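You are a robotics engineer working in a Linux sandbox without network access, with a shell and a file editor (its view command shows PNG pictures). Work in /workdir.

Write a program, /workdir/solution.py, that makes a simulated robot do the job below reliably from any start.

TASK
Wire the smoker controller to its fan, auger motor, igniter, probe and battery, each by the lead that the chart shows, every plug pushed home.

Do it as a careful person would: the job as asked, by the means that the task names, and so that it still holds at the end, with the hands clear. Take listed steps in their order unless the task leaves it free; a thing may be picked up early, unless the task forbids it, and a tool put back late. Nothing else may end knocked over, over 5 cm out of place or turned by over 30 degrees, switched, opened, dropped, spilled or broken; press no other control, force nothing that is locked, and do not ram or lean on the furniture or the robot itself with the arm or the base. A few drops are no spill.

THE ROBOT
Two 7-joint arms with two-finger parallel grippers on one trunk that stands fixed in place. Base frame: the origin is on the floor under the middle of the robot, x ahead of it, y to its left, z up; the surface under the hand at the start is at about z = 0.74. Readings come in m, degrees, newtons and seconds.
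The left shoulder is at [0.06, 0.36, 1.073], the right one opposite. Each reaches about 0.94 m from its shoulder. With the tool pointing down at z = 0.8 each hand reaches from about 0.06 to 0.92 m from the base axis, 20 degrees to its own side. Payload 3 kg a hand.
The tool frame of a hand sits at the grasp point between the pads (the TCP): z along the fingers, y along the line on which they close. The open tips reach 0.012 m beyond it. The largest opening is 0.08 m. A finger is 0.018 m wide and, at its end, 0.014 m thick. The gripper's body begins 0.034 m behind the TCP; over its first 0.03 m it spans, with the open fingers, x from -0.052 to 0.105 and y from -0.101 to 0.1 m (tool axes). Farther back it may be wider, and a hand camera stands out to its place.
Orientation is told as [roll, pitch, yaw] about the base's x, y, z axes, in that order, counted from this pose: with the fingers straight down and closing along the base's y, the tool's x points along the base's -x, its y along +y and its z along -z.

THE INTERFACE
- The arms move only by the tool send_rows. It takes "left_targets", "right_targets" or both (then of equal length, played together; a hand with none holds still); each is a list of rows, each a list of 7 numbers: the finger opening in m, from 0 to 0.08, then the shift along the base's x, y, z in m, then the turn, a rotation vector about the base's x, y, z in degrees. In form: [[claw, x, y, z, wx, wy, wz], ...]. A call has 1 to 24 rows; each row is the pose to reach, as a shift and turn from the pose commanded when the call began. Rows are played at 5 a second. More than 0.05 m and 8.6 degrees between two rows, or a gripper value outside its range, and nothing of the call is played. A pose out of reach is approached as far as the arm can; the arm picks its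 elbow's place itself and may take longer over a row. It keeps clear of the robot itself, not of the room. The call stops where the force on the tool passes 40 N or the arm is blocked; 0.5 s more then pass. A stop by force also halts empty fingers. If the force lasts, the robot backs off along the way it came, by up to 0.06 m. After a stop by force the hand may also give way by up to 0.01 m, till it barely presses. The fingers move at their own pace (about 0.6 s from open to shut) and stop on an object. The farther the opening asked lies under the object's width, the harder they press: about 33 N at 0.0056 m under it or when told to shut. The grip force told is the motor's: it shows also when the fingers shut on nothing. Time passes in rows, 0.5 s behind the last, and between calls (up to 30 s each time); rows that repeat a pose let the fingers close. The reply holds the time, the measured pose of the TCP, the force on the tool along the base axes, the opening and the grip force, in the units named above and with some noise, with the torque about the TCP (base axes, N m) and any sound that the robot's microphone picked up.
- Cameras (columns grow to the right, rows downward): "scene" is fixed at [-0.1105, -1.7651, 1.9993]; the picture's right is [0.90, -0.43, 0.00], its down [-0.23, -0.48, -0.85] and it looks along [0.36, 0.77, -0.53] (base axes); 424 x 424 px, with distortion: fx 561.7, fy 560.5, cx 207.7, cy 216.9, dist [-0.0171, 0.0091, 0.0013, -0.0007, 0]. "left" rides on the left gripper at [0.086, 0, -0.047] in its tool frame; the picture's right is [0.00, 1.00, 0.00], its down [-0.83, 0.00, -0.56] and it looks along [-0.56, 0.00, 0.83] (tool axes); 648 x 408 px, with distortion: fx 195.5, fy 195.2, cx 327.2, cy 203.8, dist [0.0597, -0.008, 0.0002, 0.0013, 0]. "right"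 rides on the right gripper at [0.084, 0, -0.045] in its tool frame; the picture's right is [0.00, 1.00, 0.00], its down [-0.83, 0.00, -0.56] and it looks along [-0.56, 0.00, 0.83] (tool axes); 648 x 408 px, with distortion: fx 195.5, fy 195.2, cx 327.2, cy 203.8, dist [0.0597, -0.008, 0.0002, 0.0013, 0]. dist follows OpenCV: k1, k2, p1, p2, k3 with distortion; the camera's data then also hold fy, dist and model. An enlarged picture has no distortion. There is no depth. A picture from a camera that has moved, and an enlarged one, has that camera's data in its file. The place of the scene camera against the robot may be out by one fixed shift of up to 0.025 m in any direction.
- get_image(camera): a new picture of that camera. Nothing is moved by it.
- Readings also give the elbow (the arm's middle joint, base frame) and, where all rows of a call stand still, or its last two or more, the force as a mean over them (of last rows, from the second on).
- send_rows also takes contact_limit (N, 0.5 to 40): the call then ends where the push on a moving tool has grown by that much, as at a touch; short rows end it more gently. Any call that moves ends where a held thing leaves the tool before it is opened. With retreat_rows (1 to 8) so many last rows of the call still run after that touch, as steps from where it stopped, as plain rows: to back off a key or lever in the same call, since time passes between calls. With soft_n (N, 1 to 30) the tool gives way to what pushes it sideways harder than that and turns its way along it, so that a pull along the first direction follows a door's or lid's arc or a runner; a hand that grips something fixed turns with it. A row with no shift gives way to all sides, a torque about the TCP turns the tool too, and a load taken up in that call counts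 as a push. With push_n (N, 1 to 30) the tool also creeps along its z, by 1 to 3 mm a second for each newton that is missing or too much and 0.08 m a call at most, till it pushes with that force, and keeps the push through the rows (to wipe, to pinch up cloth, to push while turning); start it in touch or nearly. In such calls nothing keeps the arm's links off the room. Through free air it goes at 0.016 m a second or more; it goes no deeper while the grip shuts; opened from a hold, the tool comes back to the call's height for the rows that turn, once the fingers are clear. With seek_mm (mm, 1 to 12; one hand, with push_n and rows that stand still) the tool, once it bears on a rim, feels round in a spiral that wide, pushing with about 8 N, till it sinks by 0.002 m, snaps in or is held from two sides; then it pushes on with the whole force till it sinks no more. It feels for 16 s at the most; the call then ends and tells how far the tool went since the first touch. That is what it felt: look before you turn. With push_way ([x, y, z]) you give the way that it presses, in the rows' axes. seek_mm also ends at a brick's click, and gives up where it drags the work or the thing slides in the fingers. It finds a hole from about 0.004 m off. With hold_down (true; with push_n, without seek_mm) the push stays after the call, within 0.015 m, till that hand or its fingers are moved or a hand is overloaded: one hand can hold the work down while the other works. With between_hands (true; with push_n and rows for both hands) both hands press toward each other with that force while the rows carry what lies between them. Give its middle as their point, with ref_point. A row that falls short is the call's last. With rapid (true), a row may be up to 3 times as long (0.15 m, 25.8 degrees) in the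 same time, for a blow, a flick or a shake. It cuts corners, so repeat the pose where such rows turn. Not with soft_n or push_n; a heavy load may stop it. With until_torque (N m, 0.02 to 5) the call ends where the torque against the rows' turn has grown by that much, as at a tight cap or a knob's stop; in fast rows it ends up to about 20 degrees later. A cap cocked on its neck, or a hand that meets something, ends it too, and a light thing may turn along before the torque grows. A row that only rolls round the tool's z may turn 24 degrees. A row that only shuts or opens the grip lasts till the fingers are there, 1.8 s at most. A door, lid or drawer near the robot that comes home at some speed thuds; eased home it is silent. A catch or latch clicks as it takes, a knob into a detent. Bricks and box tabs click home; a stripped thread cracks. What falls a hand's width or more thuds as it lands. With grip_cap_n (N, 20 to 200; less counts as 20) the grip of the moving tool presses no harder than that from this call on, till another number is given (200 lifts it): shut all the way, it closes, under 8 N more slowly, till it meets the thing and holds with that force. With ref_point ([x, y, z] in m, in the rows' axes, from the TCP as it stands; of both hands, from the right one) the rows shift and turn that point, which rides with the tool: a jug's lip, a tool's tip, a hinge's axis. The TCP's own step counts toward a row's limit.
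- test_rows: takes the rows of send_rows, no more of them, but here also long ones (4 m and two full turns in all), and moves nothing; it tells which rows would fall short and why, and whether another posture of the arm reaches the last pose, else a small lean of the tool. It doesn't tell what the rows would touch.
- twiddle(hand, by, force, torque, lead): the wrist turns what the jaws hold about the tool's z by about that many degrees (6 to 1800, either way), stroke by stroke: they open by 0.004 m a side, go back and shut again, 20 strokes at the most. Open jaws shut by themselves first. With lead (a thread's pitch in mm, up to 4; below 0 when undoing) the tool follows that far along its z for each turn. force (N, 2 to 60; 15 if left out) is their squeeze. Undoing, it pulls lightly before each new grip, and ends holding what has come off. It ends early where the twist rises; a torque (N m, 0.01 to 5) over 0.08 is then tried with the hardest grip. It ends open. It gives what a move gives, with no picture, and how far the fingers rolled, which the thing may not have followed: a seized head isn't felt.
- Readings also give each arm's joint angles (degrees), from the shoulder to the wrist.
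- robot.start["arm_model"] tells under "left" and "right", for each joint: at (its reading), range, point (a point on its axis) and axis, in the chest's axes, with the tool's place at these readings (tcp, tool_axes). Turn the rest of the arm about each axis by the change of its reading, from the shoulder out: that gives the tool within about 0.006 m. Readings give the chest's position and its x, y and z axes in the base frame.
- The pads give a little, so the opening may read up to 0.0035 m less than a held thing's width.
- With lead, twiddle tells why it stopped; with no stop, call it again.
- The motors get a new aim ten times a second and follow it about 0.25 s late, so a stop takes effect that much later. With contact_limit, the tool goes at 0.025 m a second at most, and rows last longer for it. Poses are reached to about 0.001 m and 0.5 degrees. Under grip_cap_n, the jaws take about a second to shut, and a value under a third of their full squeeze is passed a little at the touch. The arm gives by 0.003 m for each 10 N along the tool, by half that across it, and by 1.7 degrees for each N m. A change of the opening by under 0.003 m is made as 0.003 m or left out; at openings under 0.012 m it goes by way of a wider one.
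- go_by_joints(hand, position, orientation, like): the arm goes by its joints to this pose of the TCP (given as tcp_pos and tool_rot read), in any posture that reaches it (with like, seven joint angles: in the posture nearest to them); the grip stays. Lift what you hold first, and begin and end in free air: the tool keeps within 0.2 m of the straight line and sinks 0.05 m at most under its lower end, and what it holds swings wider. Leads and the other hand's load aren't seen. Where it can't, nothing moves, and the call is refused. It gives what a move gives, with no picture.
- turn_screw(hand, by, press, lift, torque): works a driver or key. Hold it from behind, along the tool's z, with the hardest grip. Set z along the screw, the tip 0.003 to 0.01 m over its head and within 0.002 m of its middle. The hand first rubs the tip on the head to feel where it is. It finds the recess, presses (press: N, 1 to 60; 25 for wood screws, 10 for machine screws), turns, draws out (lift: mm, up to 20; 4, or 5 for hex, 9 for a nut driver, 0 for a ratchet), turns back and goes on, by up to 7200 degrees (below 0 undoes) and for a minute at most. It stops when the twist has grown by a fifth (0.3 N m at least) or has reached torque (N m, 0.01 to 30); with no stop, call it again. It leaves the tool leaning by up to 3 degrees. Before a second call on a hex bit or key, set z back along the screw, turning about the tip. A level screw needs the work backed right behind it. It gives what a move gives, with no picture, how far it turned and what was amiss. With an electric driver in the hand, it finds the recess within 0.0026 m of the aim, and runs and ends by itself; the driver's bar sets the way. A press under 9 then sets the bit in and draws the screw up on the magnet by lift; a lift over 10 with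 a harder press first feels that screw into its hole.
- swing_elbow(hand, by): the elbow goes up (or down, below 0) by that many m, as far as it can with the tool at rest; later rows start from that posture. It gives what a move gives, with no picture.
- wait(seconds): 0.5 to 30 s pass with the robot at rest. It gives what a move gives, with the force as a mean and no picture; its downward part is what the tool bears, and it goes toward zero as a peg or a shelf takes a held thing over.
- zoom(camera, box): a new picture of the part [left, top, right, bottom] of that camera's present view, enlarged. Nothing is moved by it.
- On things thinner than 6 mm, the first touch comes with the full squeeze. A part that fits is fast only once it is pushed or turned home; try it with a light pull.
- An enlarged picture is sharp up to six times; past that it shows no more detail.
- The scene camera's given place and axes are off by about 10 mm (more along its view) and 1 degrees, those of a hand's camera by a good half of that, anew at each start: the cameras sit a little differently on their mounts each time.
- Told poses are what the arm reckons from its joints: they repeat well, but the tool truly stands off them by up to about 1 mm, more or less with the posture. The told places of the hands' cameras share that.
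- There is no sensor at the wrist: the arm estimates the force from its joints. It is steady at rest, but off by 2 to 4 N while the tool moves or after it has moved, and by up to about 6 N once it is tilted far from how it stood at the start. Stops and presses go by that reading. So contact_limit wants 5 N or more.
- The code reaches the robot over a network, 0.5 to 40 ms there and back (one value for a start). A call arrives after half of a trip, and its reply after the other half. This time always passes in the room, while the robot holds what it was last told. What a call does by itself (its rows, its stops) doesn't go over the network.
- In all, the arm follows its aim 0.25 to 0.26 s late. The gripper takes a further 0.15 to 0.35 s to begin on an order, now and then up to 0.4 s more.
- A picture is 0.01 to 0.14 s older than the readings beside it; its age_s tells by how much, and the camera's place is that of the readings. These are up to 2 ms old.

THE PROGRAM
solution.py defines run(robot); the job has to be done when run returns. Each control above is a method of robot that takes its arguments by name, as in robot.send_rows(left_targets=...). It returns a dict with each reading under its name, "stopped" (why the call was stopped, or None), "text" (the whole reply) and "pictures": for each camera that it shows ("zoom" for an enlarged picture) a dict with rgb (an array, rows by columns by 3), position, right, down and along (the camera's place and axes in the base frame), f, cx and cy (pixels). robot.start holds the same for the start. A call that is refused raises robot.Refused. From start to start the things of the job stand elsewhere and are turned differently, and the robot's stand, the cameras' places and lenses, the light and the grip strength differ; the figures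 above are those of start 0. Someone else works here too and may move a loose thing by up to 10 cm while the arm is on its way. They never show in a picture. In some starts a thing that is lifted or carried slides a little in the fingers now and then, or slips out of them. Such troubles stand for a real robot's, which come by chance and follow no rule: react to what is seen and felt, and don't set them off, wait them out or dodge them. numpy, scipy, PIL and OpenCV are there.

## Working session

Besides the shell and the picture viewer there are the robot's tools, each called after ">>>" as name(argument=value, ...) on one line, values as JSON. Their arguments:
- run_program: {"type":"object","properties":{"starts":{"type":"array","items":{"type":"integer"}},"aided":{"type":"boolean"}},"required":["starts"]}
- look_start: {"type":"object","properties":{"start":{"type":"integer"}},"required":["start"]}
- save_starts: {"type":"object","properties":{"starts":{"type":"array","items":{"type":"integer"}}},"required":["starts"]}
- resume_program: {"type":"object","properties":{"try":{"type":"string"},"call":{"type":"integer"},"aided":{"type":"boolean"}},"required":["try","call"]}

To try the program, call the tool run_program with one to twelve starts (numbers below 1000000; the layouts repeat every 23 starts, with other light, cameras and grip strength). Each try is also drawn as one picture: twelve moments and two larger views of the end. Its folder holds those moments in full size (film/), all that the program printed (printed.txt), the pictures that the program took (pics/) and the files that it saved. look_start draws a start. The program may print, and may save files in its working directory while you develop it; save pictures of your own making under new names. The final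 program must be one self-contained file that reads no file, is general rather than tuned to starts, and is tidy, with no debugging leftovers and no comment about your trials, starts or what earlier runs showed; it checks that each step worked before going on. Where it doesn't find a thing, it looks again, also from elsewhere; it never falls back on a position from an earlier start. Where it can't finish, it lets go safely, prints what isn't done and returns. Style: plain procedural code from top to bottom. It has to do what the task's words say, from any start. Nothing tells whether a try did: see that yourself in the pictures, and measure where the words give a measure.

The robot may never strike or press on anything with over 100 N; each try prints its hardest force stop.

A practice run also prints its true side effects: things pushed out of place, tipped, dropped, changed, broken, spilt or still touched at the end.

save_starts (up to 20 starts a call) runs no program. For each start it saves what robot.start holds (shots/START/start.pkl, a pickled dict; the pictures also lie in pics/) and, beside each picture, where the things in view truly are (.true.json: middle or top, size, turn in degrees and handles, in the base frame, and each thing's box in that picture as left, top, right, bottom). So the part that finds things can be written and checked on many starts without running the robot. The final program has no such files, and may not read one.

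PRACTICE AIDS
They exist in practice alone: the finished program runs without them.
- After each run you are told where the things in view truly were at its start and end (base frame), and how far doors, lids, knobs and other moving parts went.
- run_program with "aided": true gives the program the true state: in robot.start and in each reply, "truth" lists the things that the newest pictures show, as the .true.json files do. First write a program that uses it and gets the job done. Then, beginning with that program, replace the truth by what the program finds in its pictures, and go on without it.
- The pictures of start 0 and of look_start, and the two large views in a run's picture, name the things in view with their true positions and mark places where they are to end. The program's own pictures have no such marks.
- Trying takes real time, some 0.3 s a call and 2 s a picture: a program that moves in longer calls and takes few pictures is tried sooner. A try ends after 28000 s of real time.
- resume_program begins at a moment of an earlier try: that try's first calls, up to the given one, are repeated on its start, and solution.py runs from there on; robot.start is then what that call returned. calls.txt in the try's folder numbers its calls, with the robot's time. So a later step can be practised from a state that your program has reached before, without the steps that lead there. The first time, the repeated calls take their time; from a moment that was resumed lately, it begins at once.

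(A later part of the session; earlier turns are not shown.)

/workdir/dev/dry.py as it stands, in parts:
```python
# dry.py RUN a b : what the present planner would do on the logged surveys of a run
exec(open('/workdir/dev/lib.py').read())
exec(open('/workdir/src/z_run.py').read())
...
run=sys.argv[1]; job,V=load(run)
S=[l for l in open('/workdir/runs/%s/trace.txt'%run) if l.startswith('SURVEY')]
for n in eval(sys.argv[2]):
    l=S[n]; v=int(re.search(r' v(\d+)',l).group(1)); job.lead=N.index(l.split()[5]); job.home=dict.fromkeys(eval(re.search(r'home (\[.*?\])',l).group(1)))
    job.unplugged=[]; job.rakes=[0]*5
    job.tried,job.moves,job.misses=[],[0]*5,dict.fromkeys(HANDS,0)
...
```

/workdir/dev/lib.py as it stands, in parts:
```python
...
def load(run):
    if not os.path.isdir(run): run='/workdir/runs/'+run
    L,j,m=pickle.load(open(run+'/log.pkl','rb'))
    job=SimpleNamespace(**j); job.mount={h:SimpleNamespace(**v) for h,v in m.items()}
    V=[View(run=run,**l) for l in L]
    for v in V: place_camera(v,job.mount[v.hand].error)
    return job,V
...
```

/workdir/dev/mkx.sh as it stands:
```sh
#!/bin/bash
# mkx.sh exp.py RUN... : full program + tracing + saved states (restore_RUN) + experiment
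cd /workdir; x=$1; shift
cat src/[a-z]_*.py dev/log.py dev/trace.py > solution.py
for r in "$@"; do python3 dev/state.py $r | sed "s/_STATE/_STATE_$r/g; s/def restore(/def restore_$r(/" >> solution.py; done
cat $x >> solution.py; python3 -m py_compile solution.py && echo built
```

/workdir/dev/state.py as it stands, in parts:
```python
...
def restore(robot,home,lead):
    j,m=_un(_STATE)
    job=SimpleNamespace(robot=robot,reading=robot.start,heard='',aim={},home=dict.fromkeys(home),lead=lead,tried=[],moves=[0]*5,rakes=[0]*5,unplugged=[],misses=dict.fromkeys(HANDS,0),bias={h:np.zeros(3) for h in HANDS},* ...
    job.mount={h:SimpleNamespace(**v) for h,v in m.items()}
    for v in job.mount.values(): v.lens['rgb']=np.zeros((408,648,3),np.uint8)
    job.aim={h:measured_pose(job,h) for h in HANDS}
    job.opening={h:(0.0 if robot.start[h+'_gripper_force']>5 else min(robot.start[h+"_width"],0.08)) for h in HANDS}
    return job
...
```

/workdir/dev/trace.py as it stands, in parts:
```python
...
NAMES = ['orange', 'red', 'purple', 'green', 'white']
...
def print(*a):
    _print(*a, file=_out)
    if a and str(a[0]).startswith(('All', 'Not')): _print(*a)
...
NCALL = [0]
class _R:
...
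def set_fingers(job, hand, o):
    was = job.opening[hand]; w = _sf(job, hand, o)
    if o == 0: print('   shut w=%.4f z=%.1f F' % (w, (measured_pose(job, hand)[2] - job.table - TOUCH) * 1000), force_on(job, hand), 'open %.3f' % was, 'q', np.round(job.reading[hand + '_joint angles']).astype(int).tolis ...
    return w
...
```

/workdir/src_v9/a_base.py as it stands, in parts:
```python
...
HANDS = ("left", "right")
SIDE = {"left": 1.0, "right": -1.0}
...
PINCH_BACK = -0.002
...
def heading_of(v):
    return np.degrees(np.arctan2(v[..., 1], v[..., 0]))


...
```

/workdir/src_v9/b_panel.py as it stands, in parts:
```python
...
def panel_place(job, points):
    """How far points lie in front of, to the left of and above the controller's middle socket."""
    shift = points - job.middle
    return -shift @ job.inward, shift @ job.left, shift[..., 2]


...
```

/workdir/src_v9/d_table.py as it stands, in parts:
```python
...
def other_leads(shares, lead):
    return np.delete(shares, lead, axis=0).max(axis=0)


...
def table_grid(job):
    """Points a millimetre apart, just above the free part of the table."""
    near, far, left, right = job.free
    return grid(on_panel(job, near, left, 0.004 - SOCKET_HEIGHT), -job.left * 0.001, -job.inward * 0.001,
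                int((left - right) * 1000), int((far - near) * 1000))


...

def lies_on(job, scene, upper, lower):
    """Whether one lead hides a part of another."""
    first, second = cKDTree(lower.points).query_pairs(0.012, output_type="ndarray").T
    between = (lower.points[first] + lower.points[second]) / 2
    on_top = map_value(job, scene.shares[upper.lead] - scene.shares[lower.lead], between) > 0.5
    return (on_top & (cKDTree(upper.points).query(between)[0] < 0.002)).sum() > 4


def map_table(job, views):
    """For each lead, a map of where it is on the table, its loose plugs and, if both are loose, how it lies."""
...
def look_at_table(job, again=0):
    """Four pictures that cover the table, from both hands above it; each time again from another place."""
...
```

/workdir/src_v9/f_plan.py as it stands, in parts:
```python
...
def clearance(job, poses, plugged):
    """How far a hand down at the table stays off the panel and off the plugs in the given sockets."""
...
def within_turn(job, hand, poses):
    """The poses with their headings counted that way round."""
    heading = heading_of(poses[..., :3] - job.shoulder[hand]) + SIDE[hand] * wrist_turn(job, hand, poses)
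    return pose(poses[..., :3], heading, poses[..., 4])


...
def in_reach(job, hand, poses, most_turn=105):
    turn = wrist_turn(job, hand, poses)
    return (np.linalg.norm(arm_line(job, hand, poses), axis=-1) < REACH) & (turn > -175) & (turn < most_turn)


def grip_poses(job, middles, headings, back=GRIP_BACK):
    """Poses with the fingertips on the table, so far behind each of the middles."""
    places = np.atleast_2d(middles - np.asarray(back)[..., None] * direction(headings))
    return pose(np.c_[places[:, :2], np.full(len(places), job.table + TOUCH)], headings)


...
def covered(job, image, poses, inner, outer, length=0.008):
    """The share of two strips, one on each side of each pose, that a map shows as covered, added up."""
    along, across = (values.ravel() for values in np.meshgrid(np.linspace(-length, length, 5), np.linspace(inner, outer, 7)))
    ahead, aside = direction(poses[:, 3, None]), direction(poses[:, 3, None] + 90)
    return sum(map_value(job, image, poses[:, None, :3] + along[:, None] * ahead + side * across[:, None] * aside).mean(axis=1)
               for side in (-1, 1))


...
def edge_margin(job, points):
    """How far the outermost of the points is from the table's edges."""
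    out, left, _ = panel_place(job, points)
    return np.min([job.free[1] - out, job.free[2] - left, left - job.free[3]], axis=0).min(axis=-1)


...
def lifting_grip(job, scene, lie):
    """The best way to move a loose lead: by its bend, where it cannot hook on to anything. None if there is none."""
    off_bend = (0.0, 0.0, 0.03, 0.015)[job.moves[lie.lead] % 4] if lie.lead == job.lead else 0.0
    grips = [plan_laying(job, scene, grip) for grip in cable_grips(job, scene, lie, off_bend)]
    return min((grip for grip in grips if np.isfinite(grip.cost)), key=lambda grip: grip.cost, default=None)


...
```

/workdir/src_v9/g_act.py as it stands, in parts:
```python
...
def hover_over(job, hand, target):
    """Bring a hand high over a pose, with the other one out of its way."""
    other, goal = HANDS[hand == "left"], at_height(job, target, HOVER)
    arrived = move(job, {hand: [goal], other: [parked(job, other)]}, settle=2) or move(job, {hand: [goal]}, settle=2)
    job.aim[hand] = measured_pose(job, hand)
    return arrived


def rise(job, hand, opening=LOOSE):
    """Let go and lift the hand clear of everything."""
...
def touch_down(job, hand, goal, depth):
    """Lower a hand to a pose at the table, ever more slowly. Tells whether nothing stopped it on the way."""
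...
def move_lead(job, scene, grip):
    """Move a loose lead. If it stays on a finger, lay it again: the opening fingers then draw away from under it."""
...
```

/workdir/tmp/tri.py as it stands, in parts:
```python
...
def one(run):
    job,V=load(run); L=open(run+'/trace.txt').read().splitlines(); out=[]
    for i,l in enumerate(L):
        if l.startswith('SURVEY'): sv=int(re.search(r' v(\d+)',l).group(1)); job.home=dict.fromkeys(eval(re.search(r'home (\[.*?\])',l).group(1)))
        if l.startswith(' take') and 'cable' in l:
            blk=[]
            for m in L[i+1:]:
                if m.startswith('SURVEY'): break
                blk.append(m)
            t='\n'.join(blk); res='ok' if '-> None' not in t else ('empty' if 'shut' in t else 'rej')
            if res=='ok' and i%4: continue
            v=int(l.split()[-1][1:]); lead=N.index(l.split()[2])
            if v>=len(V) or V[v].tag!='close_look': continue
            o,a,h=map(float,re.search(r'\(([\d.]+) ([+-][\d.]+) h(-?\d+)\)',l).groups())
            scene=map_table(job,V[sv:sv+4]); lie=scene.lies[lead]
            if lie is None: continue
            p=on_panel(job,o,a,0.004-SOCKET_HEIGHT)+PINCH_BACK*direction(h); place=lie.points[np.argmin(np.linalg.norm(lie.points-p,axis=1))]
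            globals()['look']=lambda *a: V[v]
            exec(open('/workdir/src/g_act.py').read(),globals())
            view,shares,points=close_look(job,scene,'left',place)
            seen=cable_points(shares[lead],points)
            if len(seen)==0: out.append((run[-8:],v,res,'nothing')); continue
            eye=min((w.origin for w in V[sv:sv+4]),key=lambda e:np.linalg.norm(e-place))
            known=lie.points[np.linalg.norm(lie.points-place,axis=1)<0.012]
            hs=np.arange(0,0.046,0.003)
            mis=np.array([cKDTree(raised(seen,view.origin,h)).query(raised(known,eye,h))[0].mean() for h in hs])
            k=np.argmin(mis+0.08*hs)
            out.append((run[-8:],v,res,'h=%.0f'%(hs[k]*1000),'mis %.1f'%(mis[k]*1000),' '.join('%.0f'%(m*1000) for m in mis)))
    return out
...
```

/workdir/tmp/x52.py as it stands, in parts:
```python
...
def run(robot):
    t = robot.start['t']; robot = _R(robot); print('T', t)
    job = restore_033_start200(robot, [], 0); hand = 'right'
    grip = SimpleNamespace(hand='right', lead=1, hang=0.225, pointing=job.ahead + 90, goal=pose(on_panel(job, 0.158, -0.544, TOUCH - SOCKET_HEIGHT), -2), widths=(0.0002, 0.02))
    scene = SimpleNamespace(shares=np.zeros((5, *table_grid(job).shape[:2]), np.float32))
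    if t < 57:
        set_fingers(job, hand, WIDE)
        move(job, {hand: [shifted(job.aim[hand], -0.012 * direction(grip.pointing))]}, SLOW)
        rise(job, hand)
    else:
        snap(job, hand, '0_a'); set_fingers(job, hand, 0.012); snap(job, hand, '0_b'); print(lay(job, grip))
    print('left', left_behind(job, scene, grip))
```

View /workdir/tmp/m.png

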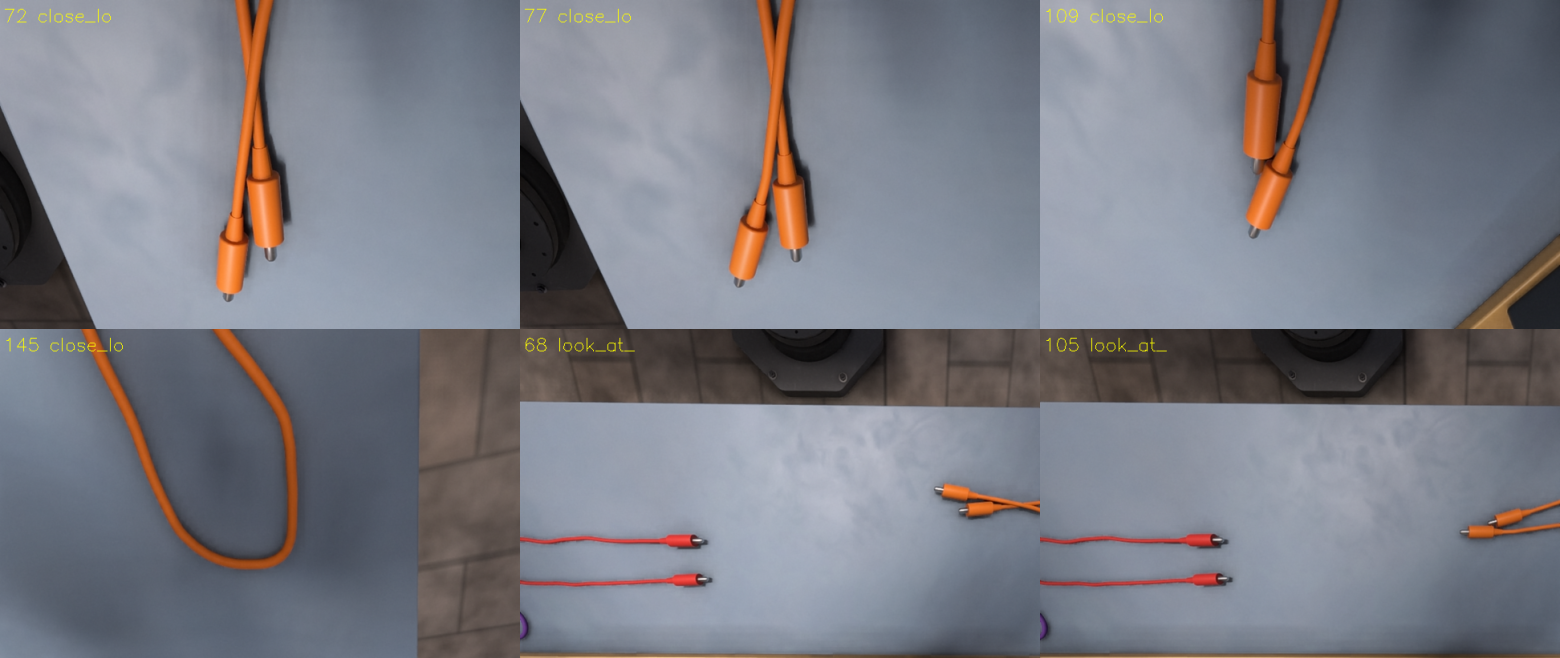

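```bash
cd /workdir; python3 - <<'E'
def sub(p,a,b):
    s=open(p).read(); assert s.count(a)==1,(p,a,s.count(a)); open(p,'w').write(s.replace(a,b))
sub('src/d_table.py',"def lies_on(",'''def loop_of(job, lie):
    """Places inside a lead whose legs nearly touch or cross, where the shut fingertips fit best; none if it is open."""
    points = table_grid(job)[::2, ::2]
    gaps = cKDTree(lie.points).query(points, distance_upper_bound=0.06)[0]
    gaps = np.where(ndimage.binary_fill_holes(gaps < 0.008), gaps, 0.0)
    return points[gaps > np.clip(gaps.max() - 0.002, 0.009, 0.016)]


def lies_on(''')
s=open('src/g_act.py').read().rstrip()+'''


def spread(job, scene, lie):
    """Part the legs of a lead by opening the fingers inside its loop. Tells whether it had one, and room around it."""
    places = loop_of(job, lie)
    if len(places) == 0 or edge_margin(job, lie.points) < 0.045:
        return False
    along = heading_of(np.linalg.svd(lie.points - lie.middle, full_matrices=False)[2][0])
    poses = np.vstack([grip_poses(job, places, np.full(len(places), along + turn), PINCH_BACK) for turn in (0, 180)])
    costs = (10 * np.linalg.norm(poses[:, :3] - lie.middle, axis=1) + np.where(clearance(job, poses, job.home) < 0.01, np.inf, 0)
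             + 2 * covered(job, other_leads(scene.shares, lie.lead), poses, 0.0, 0.035))
    costs = np.array([np.where(in_reach(job, hand, poses), costs + 0.2 * (SIDE[hand] * poses[:, 1] < 0), np.inf)
                      for hand in HANDS])
    which, best = np.unravel_index(np.argmin(costs), costs.shape)
    if np.isinf(costs[which, best]):
        return False
    hand = HANDS[which]
    start = within_turn(job, hand, poses[best])
    job.opening[hand] = 0.0
    if hover_over(job, hand, start) and touch_down(job, hand, start, -0.001):
        set_fingers(job, hand, min(0.02 + 0.01 * job.spreads, 0.05))
        set_fingers(job, hand, 0.012)
    job.spreads += 1
    rise(job, hand, 0.012)
    return True


'''
open('src/g_act.py','w').write(s)
s=open('dev/trace.py').read()
s+='''_sp = spread
def spread(job, scene, lie):
    n = NCALL[0]; r = _sp(job, scene, lie)
    if r: print('   SPREAD', NAMES[lie.lead], job.spreads, '#%d' % n)
    return r
'''
open('dev/trace.py','w').write(s)
s=open('dev/state.py').read().replace("rakes=[0]*5,","rakes=[0]*5,spreads=0,"); open('dev/state.py','w').write(s)
s=open('dev/dry.py').read().replace("job.rakes=[0]*5","job.rakes=[0]*5; job.spreads=0"); open('dev/dry.py','w').write(s)
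E
cat > tmp/x54.py <<'E'
def run(robot):
    robot = _R(robot)
    job = restore_040_start212(robot, [], 0)
    for k in range(4):
        scene = map_table(job, look_at_table(job))
        if not spread(job, scene, scene.lies[0]): break
    for k in range(2):
        move_lead(job, scene, lifting_grip(job, scene, scene.lies[0]))
        scene = map_table(job, look_at_table(job))
E
dev/mkx.sh tmp/x54.py 040_start212
cat > tmp/lp.py <<'E'
exec(open('/workdir/dev/lib.py').read())
import re
N=['orange','red','purple','green','white']
for run,ns in (('040_start212',[4,5,6,7,12,13,14,20]),('033_start200',[23,24,25,27,29])):
    job,V=load(run); S=[l for l in open('/workdir/runs/%s/trace.txt'%run) if l.startswith('SURVEY')]
    for n in ns:
        l=S[n]; v=int(re.search(r' v(\d+)',l).group(1)); job.lead=N.index(l.split()[5]); job.home=dict.fromkeys(eval(re.search(r'home (\[.*?\])',l).group(1))); job.tried=[]
        scene=map_table(job,V[v:v+4]); lie=scene.lies[job.lead]; p=loop_of(job,lie)
        print(run,n,len(p), len(p) and np.round(panel_place(job,p[np.argmin(np.linalg.norm(p-lie.middle,axis=1))])[:2],3), np.round(panel_place(job,lie.bend)[:2],3), round(edge_margin(job,lie.points),3))
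E
python3 tmp/lp.py
```

```text
built
040_start212 4 31 [0.164 0.43 ] [0.16  0.482] 0.06
040_start212 5 78 [0.17 0.39] [0.194 0.452] 0.06
040_start212 6 92 [0.164 0.44 ] [0.144 0.498] 0.058
040_start212 7 59 [0.166 0.456] [0.156 0.514] 0.064
040_start212 12 63 [0.166 0.45 ] [0.158 0.508] 0.06
040_start212 13 162 [0.17  0.336] [0.194 0.416] 0.054
040_start212 14 145 [0.172 0.434] [0.172 0.52 ] 0.052
040_start212 20 147 [0.172 0.434] [0.172 0.52 ] 0.052
033_start200 23 170 [ 0.178 -0.348] [ 0.17  -0.428] 0.062
033_start200 24 173 [ 0.178 -0.348] [ 0.168 -0.428] 0.062
033_start200 25 138 [ 0.186 -0.378] [ 0.204 -0.448] 0.044
033_start200 27 161 [ 0.174 -0.356] [ 0.158 -0.432] 0.06
033_start200 29 152 [ 0.178 -0.392] [ 0.17  -0.466] 0.058
```

```bash
cd /workdir; ls; ls runs | tail -20; cat tmp/x54.py; wc -l src/*
```

```text
__pycache__
dev
pics
runs
shots
solution.py
src
src_v1
src_v2
src_v3
src_v4
src_v5
src_v6
src_v7
src_v8
src_v9
start0
tmp
033_start202
033_start203
034_start200
035_start196
036_start200
037_start200
038_start200
039_start198
040_start204
040_start205
040_start206
040_start207
040_start208
040_start209
040_start210
040_start211
040_start212
040_start214
040_start221
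040_start223
def run(robot):
    robot = _R(robot)
    job = restore_040_start212(robot, [], 0)
    for k in range(4):
        scene = map_table(job, look_at_table(job))
        if not spread(job, scene, scene.lies[0]): break
    for k in range(2):
        move_lead(job, scene, lifting_grip(job, scene, scene.lies[0]))
        scene = map_table(job, look_at_table(job))
  256 src/a_base.py
  149 src/b_panel.py
   95 src/c_chart.py
  206 src/d_table.py
  284 src/f_plan.py
  236 src/g_act.py
  130 src/h_insert.py
  100 src/z_run.py
 1456 total
```

>>> resume_program(try="040_start212", call=183)

```text
start 212: the program ran to its end; ended at 420 s after 77 calls; force stops 0; side effects: none; picture: runs/041_start212/film.png
truly, at the start (base frame, m): orange lead middle [0.534, -0.095, 0.741]; orange plug middle [0.582, -0.205, 0.746], turned -146.0 degrees; orange plug middle [0.618, -0.18, 0.746], turned -146.0 degrees; red lead middle [0.645, 0.271, 0.742]; red plug middle [0.62, 0.388, 0.746], turned 169.0 degrees; red plug middle [0.664, 0.389, 0.746], turned 29.0 degrees; purple lead middle [0.727, -0.231, 0.742]; purple plug middle [0.672, -0.337, 0.746], turned 59.0 degrees; purple plug middle [0.714, -0.35, 0.746], turned 156.0 degrees; green lead middle [0.735, 0.245, 0.742]; green plug middle [0.7, 0.359, 0.746], turned 67.0 degrees; green plug middle [0.744, 0.364, 0.746], turned 64.0 degrees; white lead middle [0.717, 0.026, 0.742]; white plug middle [0.708, 0.145, 0.746], turned 55.0 degrees; white plug middle [0.751, 0.14, 0.747], turned 52.0 degrees
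truly, at the end (base frame, m): orange lead middle [0.618, 0.428, 0.744]; orange plug middle [0.66, 0.304, 0.747], turned 13.0 degrees; orange plug middle [0.637, 0.328, 0.747], turned -94.0 degrees; red lead middle [0.677, -0.062, 0.743]; red plug middle [0.652, 0.057, 0.747], turned 160.0 degrees; red plug middle [0.695, 0.055, 0.747], turned 107.0 degrees; purple lead middle [0.728, -0.235, 0.742]; purple plug middle [0.673, -0.342, 0.747], turned 7.0 degrees; purple plug middle [0.714, -0.352, 0.747], turned 115.0 degrees; green lead middle [0.721, -0.407, 0.744]; green plug middle [0.678, -0.29, 0.748], turned -68.0 degrees; green plug middle [0.722, -0.292, 0.747], turned -57.0 degrees; white lead middle [0.629, -0.404, 0.743]; white plug middle [0.604, -0.286, 0.747], turned 176.0 degrees; white plug middle [0.645, -0.288, 0.747], turned 125.0 degrees; wiring chart middle [1.082, -0.041, 0.873], turned -84.0 degrees
```

```bash
cd /workdir; cat src/a_base.py src/d_table.py
```

```text
"""Wire the smoker controller to its five devices with the leads that the chart names."""

from itertools import combinations, product
from types import SimpleNamespace

import cv2
import numpy as np
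from scipy import ndimage, sparse
from scipy.optimize import least_squares, linear_sum_assignment
from scipy.sparse.csgraph import connected_components, dijkstra
from scipy.spatial import cKDTree
from scipy.spatial.transform import Rotation

PORTS = ("FAN", "AUGER", "IGNITER", "PROBE", "POWER")
HANDS = ("left", "right")
SIDE = {"left": 1.0, "right": -1.0}
UP = np.array([0.0, 0.0, 1.0])
TOOL_DOWN = np.diag([-1.0, 1.0, -1.0])
POSTURE = [0.0, 15.0, 0.0, 115.0, 0.0, 70.0, 0.0]  # joint angles with the elbow up and the wrist unwound
REACH = 0.795  # from shoulder to wrist
ROW_TURN = 8.3
FAST, STEADY, SLOW, CREEP = 0.045, 0.025, 0.012, 0.005  # m for each row
PUSH, HARD_PUSH = 23.0, 27.0  # N on a plug

# Sizes of the things, in m.
TABLE_GUESS = 0.74
SOCKET_HEIGHT = 0.046
SOCKET_PITCH = 0.042
HOLE_RADIUS, RING_RADIUS = 0.0033, 0.0083
BOARD_EDGE = 0.012
PLUG_RADIUS, PLUG_LENGTH = 0.0065, 0.0265
PIN_SHORT = 0.006  # a plug that stops farther than this from home has missed the hole
LEG = 0.225  # from a plug's middle to the bend halfway along its lead

# How a plug is held: the lean of the hand, and the TCP's place behind and above the plug's middle.
LEAN = 24.0
GRIP_BACK, GRIP_UP = 0.011, 0.0085
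PLUG_OPENING, LOOSE, WIDE = 0.022, 0.024, 0.064  # the fingers before a plug, leaving one, and leaving a cable
PINCH_BACK = -0.002
PINCH_SKEWS = np.array([0.0, -12.0, 12.0, -24.0, 24.0, -36.0, 36.0])
READY = 0.175  # this far from the panel a hand fits beside a plug, and the table's edge is not too near
RAKED = 0.11  # this far from the panel a cable can be pinched whichever way it runs
# Heights of the TCP over the table: with the fingertips on it, while carrying, and clear of everything.
TOUCH, CARRY, HOVER = 0.015, 0.085, 0.18


class CannotFinish(Exception):
    """The job cannot be taken any further."""


# ---------------------------------------------------------------- geometry

def unit(v):
    return v / np.linalg.norm(v, axis=-1, keepdims=True)


def wrap(degrees):
    return (degrees + 180.0) % 360.0 - 180.0


def direction(heading, tilt=0.0):
    h, t = np.broadcast_arrays(np.radians(heading), np.radians(tilt))
    return np.stack([np.cos(h) * np.cos(t), np.sin(h) * np.cos(t), np.sin(t)], axis=-1)


def heading_of(v):
    return np.degrees(np.arctan2(v[..., 1], v[..., 0]))


def tool_axes(heading, lean, roll=0.0):
    """Fingers down, leaning towards the heading, the camera on the side facing away from it."""
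    angles = np.stack(np.broadcast_arrays(heading, roll, -lean), axis=-1)
    return Rotation.from_euler("ZXY", angles, degrees=True).as_matrix() @ TOOL_DOWN


def pose(position, heading, lean=LEAN, roll=0.0):
    """One pose, or an array of them, as position, heading, lean and roll."""
    return np.stack(np.broadcast_arrays(*np.transpose(position), heading, lean, roll), axis=-1).astype(float)


def shifted(start, shift):
    return start + np.concatenate([shift, np.zeros_like(shift)], axis=-1)


def turn_between(start, end):
    return Rotation.from_matrix(end @ start.T).as_rotvec(degrees=True)


# ---------------------------------------------------------------- moving

def listen(job, reply):
    """Keep the sounds that a reply of the robot tells of."""
    job.heard += " ".join(line for line in reply["text"].splitlines() if line.startswith("heard"))
    return reply


def measured_pose(job, hand):
    """Position, heading, lean and roll of a tool; the heading is counted on past half a turn."""
    turn = Rotation.from_euler("xyz", job.reading[hand + "_tool_rot"], degrees=True)
    heading, roll, pitch = turn.as_euler("ZXY", degrees=True)
    known = job.aim[hand][3] if hand in job.aim else 0.0
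    return pose(job.reading[hand + "_tcp_pos"], known + wrap(heading - known), -pitch, roll)


def force_on(job, hand):
    return np.array(job.reading[hand + "_wrist_force"])


def steps_through(start, waypoints, speed):
    """Poses through the waypoints, no farther apart than a row may be."""
    steps = []
    for end in waypoints:
        turn = np.linalg.norm(end[3:] - start[3:]) * 1.03
        count = max(np.linalg.norm(end[:3] - start[:3]) / speed, turn / ROW_TURN, 1.0)
        count = int(np.ceil(count - 1e-6))
        steps += [start + (end - start) * (k + 1) / count for k in range(count)]
        start = end
    return steps


def rows_for(start, steps, opening):
    axes = tool_axes(*start[3:])
    return [[float(opening), *(step[:3] - start[:3]).tolist(),
             *turn_between(axes, tool_axes(*step[3:])).tolist()] for step in steps]


def play(job, steps, **options):
    """Send one call's worth of poses for each named hand. Tells whether nothing stopped them."""
    rows = {hand + "_targets": rows_for(job.aim[hand], poses, job.opening[hand]) for hand, poses in steps.items()}
    job.reading = listen(job, job.robot.send_rows(**rows, **options))
    stopped = job.reading["stopped"]
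    job.aim.update({hand: measured_pose(job, hand) if stopped else poses[-1] for hand, poses in steps.items()})
    return not stopped


def move(job, paths, speed=FAST, settle=0, **options):
    """Take each named hand through its waypoints, all at once. Tells whether they arrived."""
    steps = {hand: steps_through(job.aim[hand], path, speed) for hand, path in paths.items()}
    count = max(len(s) for s in steps.values()) + settle
    steps = {hand: s + [s[-1]] * (count - len(s)) for hand, s in steps.items()}
    for first in range(0, count, 24):
        arrived = play(job, {hand: s[first:first + 24] for hand, s in steps.items()}, **options)
        for hand in HANDS:
            now = measured_pose(job, hand)
            gap = np.abs(now - job.aim[hand])
            if (gap[:3].max() > 0.004 or gap[3:].max() > 2.0) and np.linalg.norm(force_on(job, hand)) < 8:
                job.aim[hand] = now
                arrived = arrived and hand not in paths
        if not arrived:
            return False
    return True


def unwind(job, hand, goal):
    """Take an arm to a high pose by its joints, which brings it back to its usual posture."""
    move(job, {hand: [shifted(job.aim[hand], UP * max(goal[2] - job.aim[hand][2], 0.0))]})
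    turn = Rotation.from_matrix(tool_axes(*goal[3:]) @ TOOL_DOWN).as_euler("xyz", degrees=True)
    try:
        job.reading = listen(job, job.robot.go_by_joints(hand=hand, position=goal[:3].tolist(),
                                                         orientation=turn.tolist(), like=POSTURE))
    except job.robot.Refused:
        return
    job.aim[hand] = goal
    job.aim[hand] = measured_pose(job, hand)


def set_fingers(job, hand, opening):
    """Open or shut the fingers where the hand stands, and tell how far apart they end."""
    job.opening[hand] = opening
    play(job, {hand: [job.aim[hand]] * 2})
    return job.reading[hand + "_width"]


# ---------------------------------------------------------------- cameras

def camera_axes(picture):
    return Rotation.from_matrix(np.column_stack([picture[k] for k in ("right", "down", "along")])).as_matrix()


def read_mount(start, hand):
    """The told place of a hand's camera in its tool frame, and its lens."""
    picture = start["pictures"][hand]
    tool = Rotation.from_euler("xyz", start[hand + "_tool_rot"], degrees=True).as_matrix() @ TOOL_DOWN
    return SimpleNamespace(origin=tool.T @ (np.array(picture["position"]) - start[hand + "_tcp_pos"]),
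                           axes=tool.T @ camera_axes(picture), lens=picture, error=np.zeros(6))


def place_camera(view, error):
    """Set a view's camera to its told place, corrected by the error of the mount."""
    view.origin = view.told_origin + view.told_axes @ error[:3]
    view.axes = view.told_axes @ Rotation.from_rotvec(error[3:]).as_matrix()


def zoom_box(job, hand, points):
    """The part of a hand camera's present picture that holds the points."""
    mount, now = job.mount[hand], measured_pose(job, hand)
    lens, tool = mount.lens, tool_axes(*now[3:])
    camera = SimpleNamespace(told_origin=now[:3] + tool @ mount.origin, told_axes=tool @ mount.axes)
    place_camera(camera, mount.error)
    seen = (points - camera.origin) @ camera.axes
    flat = seen[:, :2] / np.maximum(seen[:, 2:], 0.01)
    square = np.minimum((flat ** 2).sum(axis=1, keepdims=True), 4.0)
    k1, k2 = lens.get("dist", (0.0, 0.0))[:2]
    pixels = flat * (1 + k1 * square + k2 * square ** 2) * lens["f"] + [lens["cx"], lens["cy"]]
    size = np.array(lens["rgb"].shape[1::-1])
    low = np.clip(np.floor(pixels.min(axis=0)), 0, size - 40)
    high = np.clip(np.ceil(pixels.max(axis=0)), low + 40, size)
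    return [int(v) for v in (*low, *high)]


def look(job, hand, points):
    """An enlarged picture of the points from a hand's camera."""
    picture = listen(job, job.robot.zoom(camera=hand, box=zoom_box(job, hand, points)))["pictures"]["zoom"]
    view = SimpleNamespace(hand=hand, rgb=np.asarray(picture["rgb"]), focal=picture["f"],
                           centre=np.array([picture["cx"], picture["cy"]]) - 0.5,
                           told_origin=np.array(picture["position"]), told_axes=camera_axes(picture))
    place_camera(view, job.mount[hand].error)
    return view


def corners(middle, *halves):
    """The corners of the box that reaches from the middle by each half edge, both ways."""
    points = np.array([middle], float)
    for half in halves:
        points = np.vstack([points - half, points + half])
    return points


def project(view, points):
    seen = (points - view.origin) @ view.axes
    return seen[..., :2] / np.maximum(seen[..., 2:], 1e-3) * view.focal + view.centre


def rays(view, pixels):
    flat = (np.asarray(pixels, float) - view.centre) / view.focal
    return unit(np.concatenate([flat, np.ones_like(flat[..., :1])], axis=-1) @ view.axes.T)


def on_plane(view, pixels, point, normal):
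    way = rays(view, pixels)
    return view.origin + way * ((point - view.origin) @ normal / (way @ normal))[..., None]


def resample(view, points, image=None):
    """What a view shows at a grid of points, and where it shows anything."""
    image = view.rgb if image is None else image
    pixels = project(view, points).astype(np.float32)
    inside = ((pixels >= 0) & (pixels <= np.array(image.shape[1::-1]) - 1)).all(axis=-1)
    return cv2.remap(image, pixels[..., 0], pixels[..., 1], cv2.INTER_LINEAR,
                     borderMode=cv2.BORDER_REPLICATE), inside


def grid(corner, across, down, width, height):
    return corner + np.arange(width)[None, :, None] * across + np.arange(height)[:, None, None] * down


# ---------------------------------------------------------------- the leads on the table

def ground_of(image, window):
    """A picture without the things in it that are much narrower than the window."""
    small = cv2.resize(image, None, fx=1 / 3, fy=1 / 3, interpolation=cv2.INTER_AREA)
    return cv2.resize(cv2.medianBlur(small, window // 6 * 2 + 1), image.shape[1::-1])


def lead_shares(job, image, ground):
    """For each lead, how much of each pixel it covers, judged against the colour of the ground."""
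    ratio = (cv2.GaussianBlur(image, (0, 0), 0.7) + 4.0) / (ground + 4.0)
    tint = chroma(ratio)
    cast = ground.reshape(-1, 3).mean(axis=0)
    tints = chroma(np.array(job.colours) / (cast / cast.mean()))
    coloured = np.abs(chroma(np.array(job.colours))) > 0.1
    turns = np.abs(np.angle(tint / tints[:, None, None])) + np.where(coloured, 0, 9)[:, None, None]
    shares = np.abs(tint) / np.abs(tints)[:, None, None] * (turns == turns.min(axis=0)) * (turns < 0.6)
    contrast = np.clip((250 / (ground + 4.0)).mean(axis=-1) - 1, 0.12, 0.45)
    shares[~coloured] = (ratio.mean(axis=-1) - 1.02 - 4 * np.maximum(np.abs(tint) - 0.08, 0)) / contrast
    return np.clip(shares * 1.6 - 0.3, 0, 1).astype(np.float32)


def other_leads(shares, lead):
    return np.delete(shares, lead, axis=0).max(axis=0)


def open_sockets(job, lead):
    return [socket for socket in job.ports[lead] if socket not in job.home]


def table_grid(job):
    """Points a millimetre apart, just above the free part of the table."""
    near, far, left, right = job.free
    return grid(on_panel(job, near, left, 0.004 - SOCKET_HEIGHT), -job.left * 0.001, -job.inward * 0.001,
                int((left - right) * 1000), int((far - near) * 1000))


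def map_value(job, image, points):
    """What a map of the table holds at the points; zero beyond it."""
    out, left, _ = panel_place(job, points)
    return ndimage.map_coordinates(image, [1000 * (out - job.free[0]), 1000 * (job.free[2] - left)], order=1)


def measure_table(job, views):
    """Narrow the free part of the table to where its colour goes on."""
    points = table_grid(job)[::4, ::4]
    alike = np.zeros(points.shape[:2], bool)
    for view in views:
        image, inside = resample(view, points)
        image = cv2.medianBlur(image, 5) + 4.0
        colour = np.median(image[:40][inside[:40]], axis=0)
        alike |= inside & (np.abs(chroma(image / colour)) < 0.055)
    depth = np.argmax(np.cumsum(alike.mean(axis=1) - 0.5))
    sums = np.cumsum(alike[:depth].mean(axis=0) - 0.5)
    near, _, left, _ = job.free
    job.free = (near, near + 0.004 * (depth - 1), left - 0.004 * (np.argmin(sums) + 4), left - 0.004 * (np.argmax(sums) - 4))


def plug_pattern():
    """Places on and around a plug, along and across it from its middle, and what each counts for."""
    along, across = np.mgrid[-0.032:0.0221:0.002, -0.012:0.0121:0.002].reshape(2, -1)
    half, aside = PLUG_LENGTH / 2, np.abs(across)
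    body = (np.abs(along) < half - 0.001) & (aside < PLUG_RADIUS - 0.001)
    tail = (along < -half) & (aside < 0.001)
    front = (along > half + 0.004) & (aside < 0.005)
    around = (aside > PLUG_RADIUS + 0.003) | ((along < -half - 0.004) & (aside > 0.005))
    weights = sum(weight * part / part.sum() for weight, part in ((0.75, body), (0.25, tail), (-0.35, front), (-1.0, around)))
    return (along + 1j * across)[weights != 0], weights[weights != 0]


def find_plugs(job, view, shares, lead, points):
    """A lead's plugs in a map made from one view; other leads may hide parts of them."""
    share, others = shares[lead], other_leads(shares, lead)
    pattern, weights = plug_pattern()
    turns = np.exp(1j * np.radians(np.arange(-180, 180, 6)))
    shifts = np.mgrid[-6:7:1.5, -6:7:1.5].reshape(2, -1).T @ [1, 1j]
    places = shifts[:, None, None] + 1000 * pattern * turns[:, None]
    blob = cv2.GaussianBlur(share + 0.5 * others * (cv2.blur(share, (13, 13)) > 0.35), (0, 0), 5)
    peaks = np.argwhere((blob > 0.5) & (blob == ndimage.maximum_filter(blob, 13)))
    plugs = []
    for row, column in sorted(peaks, key=lambda peak: -blob[tuple(peak)])[:8]:
        own, hidden = (ndimage.map_coordinates(image, [row - places.real, column - places.imag], order=1)
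                       for image in (share, others))
        scores = own @ weights + 0.6 * hidden @ np.maximum(weights, 0)
        best = turns[np.argmax(scores.max(axis=0))]
        likely = np.exp((scores - scores.max()) / 0.03) * ((turns / best).real > 0.8)
        shift, turn = likely.sum(axis=1) @ shifts / likely.sum() / 1000, likely.sum(axis=0) @ turns
        middle = points[row, column] + shift.real * job.inward + shift.imag * job.left
        middle = on_plane(view, project(view, middle), UP * (job.table + PLUG_RADIUS), UP)
        plugs.append(SimpleNamespace(lead=lead, middle=middle, heading=job.ahead + np.angle(turn, deg=True),
                                     score=scores.max()))
    return plugs


def cable_points(share, points):
    """Every second point of a map where a lead's share shows its cable."""
    return points[::2, ::2][cv2.blur(share, (3, 3))[::2, ::2] > 0.38]


def cable_headings(points, places):
    """The direction, one way or the other, in which a cable of these points runs at the places."""
    flat = points[:, 0] + 1j * points[:, 1]
    return np.array([np.angle(((flat[near] - flat[near].mean()) ** 2).sum(), deg=True) / 2
                     for near in cKDTree(points).query_ball_point(places, 0.012)])


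def links(job, cover, points, reach):
    """Pairs of points within reach of each other, how far apart they are, and how little covers the way between."""
    first, second = cKDTree(points).query_pairs(reach, output_type="ndarray").T
    steps = points[second] - points[first]
    parts = np.linspace(0, 1, int(reach / 0.02) + 4)[1:-1]
    least = np.min([map_value(job, cover, points[first] + part * steps) for part in parts], axis=0)
    return first, second, np.linalg.norm(steps, axis=1), least


def lead_graph(job, scene, lead):
    """Points on a lead, and the lengths between neighbours and across the stretches that other leads hide."""
    points = cable_points(scene.shares[lead], table_grid(job))
    if len(points) < 30:
        return points[:0], None
    first, second, lengths, least = links(job, scene.shares.max(axis=0), points, 0.02)
    lengths = lengths * (1 + 10 * lengths) * np.where(least > 0.25, 1, 4)
    graph = sparse.csr_matrix((lengths, (first, second)), shape=(len(points),) * 2)
    pieces = connected_components(graph, directed=False)[1]
    kept = np.bincount(pieces)[pieces] >= 30
    others = cv2.dilate(other_leads(scene.shares, lead), np.ones((11, 11)))
    near = np.flatnonzero(kept & (map_value(job, others, points) > 0.4))
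    first, second, lengths, least = links(job, others, points[near], 0.12)
    hidden = (least > 0.4) & (pieces[near[first]] != pieces[near[second]])
    graph += sparse.csr_matrix((1.05 * lengths[hidden], (near[first[hidden]], near[second[hidden]])), shape=graph.shape)
    return points[kept], graph[kept][:, kept]


def trace_lead(job, scene, lead):
    """How a loose lead lies: its points, how far along it each is from a plug, and its bend."""
    points, graph = lead_graph(job, scene, lead)
    if len(points) == 0:
        return None
    thickest = points[np.argmax(map_value(job, cv2.GaussianBlur(scene.shares[lead], (0, 0), 6), points))]
    ends = [plug.middle for plug in scene.plugs[lead]] or [thickest]
    gaps, nearest = cKDTree(points).query(ends)
    from_plug = (dijkstra(graph, directed=False, indices=nearest) + gaps[:, None]).min(axis=0)
    points, from_plug = points[np.isfinite(from_plug)], from_plug[np.isfinite(from_plug)]
    off_bend = np.abs(from_plug - (np.clip(from_plug.max(), LEG, 1.1 * LEG) if len(ends) == 2 else LEG))
    return SimpleNamespace(lead=lead, points=points, from_plug=from_plug, off_bend=off_bend,
                           bend=points[np.argmin(off_bend)], middle=points.mean(axis=0))


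def loop_of(job, lie):
    """Places inside a lead whose legs nearly touch or cross, where the shut fingertips fit best; none if it is open."""
    points = table_grid(job)[::2, ::2]
    gaps = cKDTree(lie.points).query(points, distance_upper_bound=0.06)[0]
    gaps = np.where(ndimage.binary_fill_holes(gaps < 0.008), gaps, 0.0)
    return points[gaps > np.clip(gaps.max() - 0.002, 0.009, 0.016)]


def lies_on(job, scene, upper, lower):
    """Whether one lead hides a part of another."""
    first, second = cKDTree(lower.points).query_pairs(0.012, output_type="ndarray").T
    between = (lower.points[first] + lower.points[second]) / 2
    on_top = map_value(job, scene.shares[upper.lead] - scene.shares[lower.lead], between) > 0.5
    return (on_top & (cKDTree(upper.points).query(between)[0] < 0.002)).sum() > 4


def map_table(job, views):
    """For each lead, a map of where it is on the table, its loose plugs and, if both are loose, how it lies."""
    points = table_grid(job)
    nearest = np.full(points.shape[:2], np.inf)
    scene = SimpleNamespace(shares=np.zeros((len(PORTS), *nearest.shape), np.float32), plugs=[[] for _ in PORTS],
                            eyes=[view.origin for view in views])
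    found = []
    for view in views:
        image, inside = resample(view, points)
        columns = np.flatnonzero(inside.any(axis=0))
        part = np.s_[..., columns[0]:columns[-1] + 1]
        image, inside, seen_points = image[:, part[1]], inside[part], points[:, part[1]]
        shares = lead_shares(job, image, ground_of(image, 60)) * inside
        distance = np.where(inside, np.linalg.norm(seen_points - view.origin, axis=2), np.inf)
        scene.shares[part] = np.where(distance < nearest[part], shares, scene.shares[part])
        nearest[part] = np.minimum(nearest[part], distance)
        found += [plug for lead in range(len(PORTS)) if open_sockets(job, lead)
                  for plug in find_plugs(job, view, shares, lead, seen_points)]
    for plug in sorted(found, key=lambda plug: -plug.score):
        plugs = scene.plugs[plug.lead]
        if (plug.score > 0.6 and len(plugs) < len(open_sockets(job, plug.lead))
                and all(np.linalg.norm(plug.middle - other.middle) > 0.019 for other in plugs)):
            plugs.append(plug)
    scene.lies = [trace_lead(job, scene, lead) if len(open_sockets(job, lead)) == 2 else None for lead in range(len(PORTS))]
    return scene


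def look_at_table(job, again=0):
    """Four pictures that cover the table, from both hands above it; each time again from another place."""
    out, left = ((0.09, 0.0), (0.12, 0.05), (0.07, -0.05))[again % 3]
    goals = {hand: pose(on_panel(job, out, left + 0.24 * side, 0.19), job.ahead, -20) for hand, side in SIDE.items()}
    for _ in range(3):
        arrived = move(job, {hand: [goal] for hand, goal in goals.items()}, settle=1)
        for hand, goal in goals.items():
            if np.abs(job.reading[hand + "_joint angles"])[[2, 4]].max() > 50:
                unwind(job, hand, goal)
        if arrived:
            break
    return [look(job, hand, corners(on_panel(job, 0.16, aside * side, -SOCKET_HEIGHT), job.left * 0.19, job.inward * 0.16))
            for hand, side in SIDE.items() for aside in (0.13, 0.44)]
```

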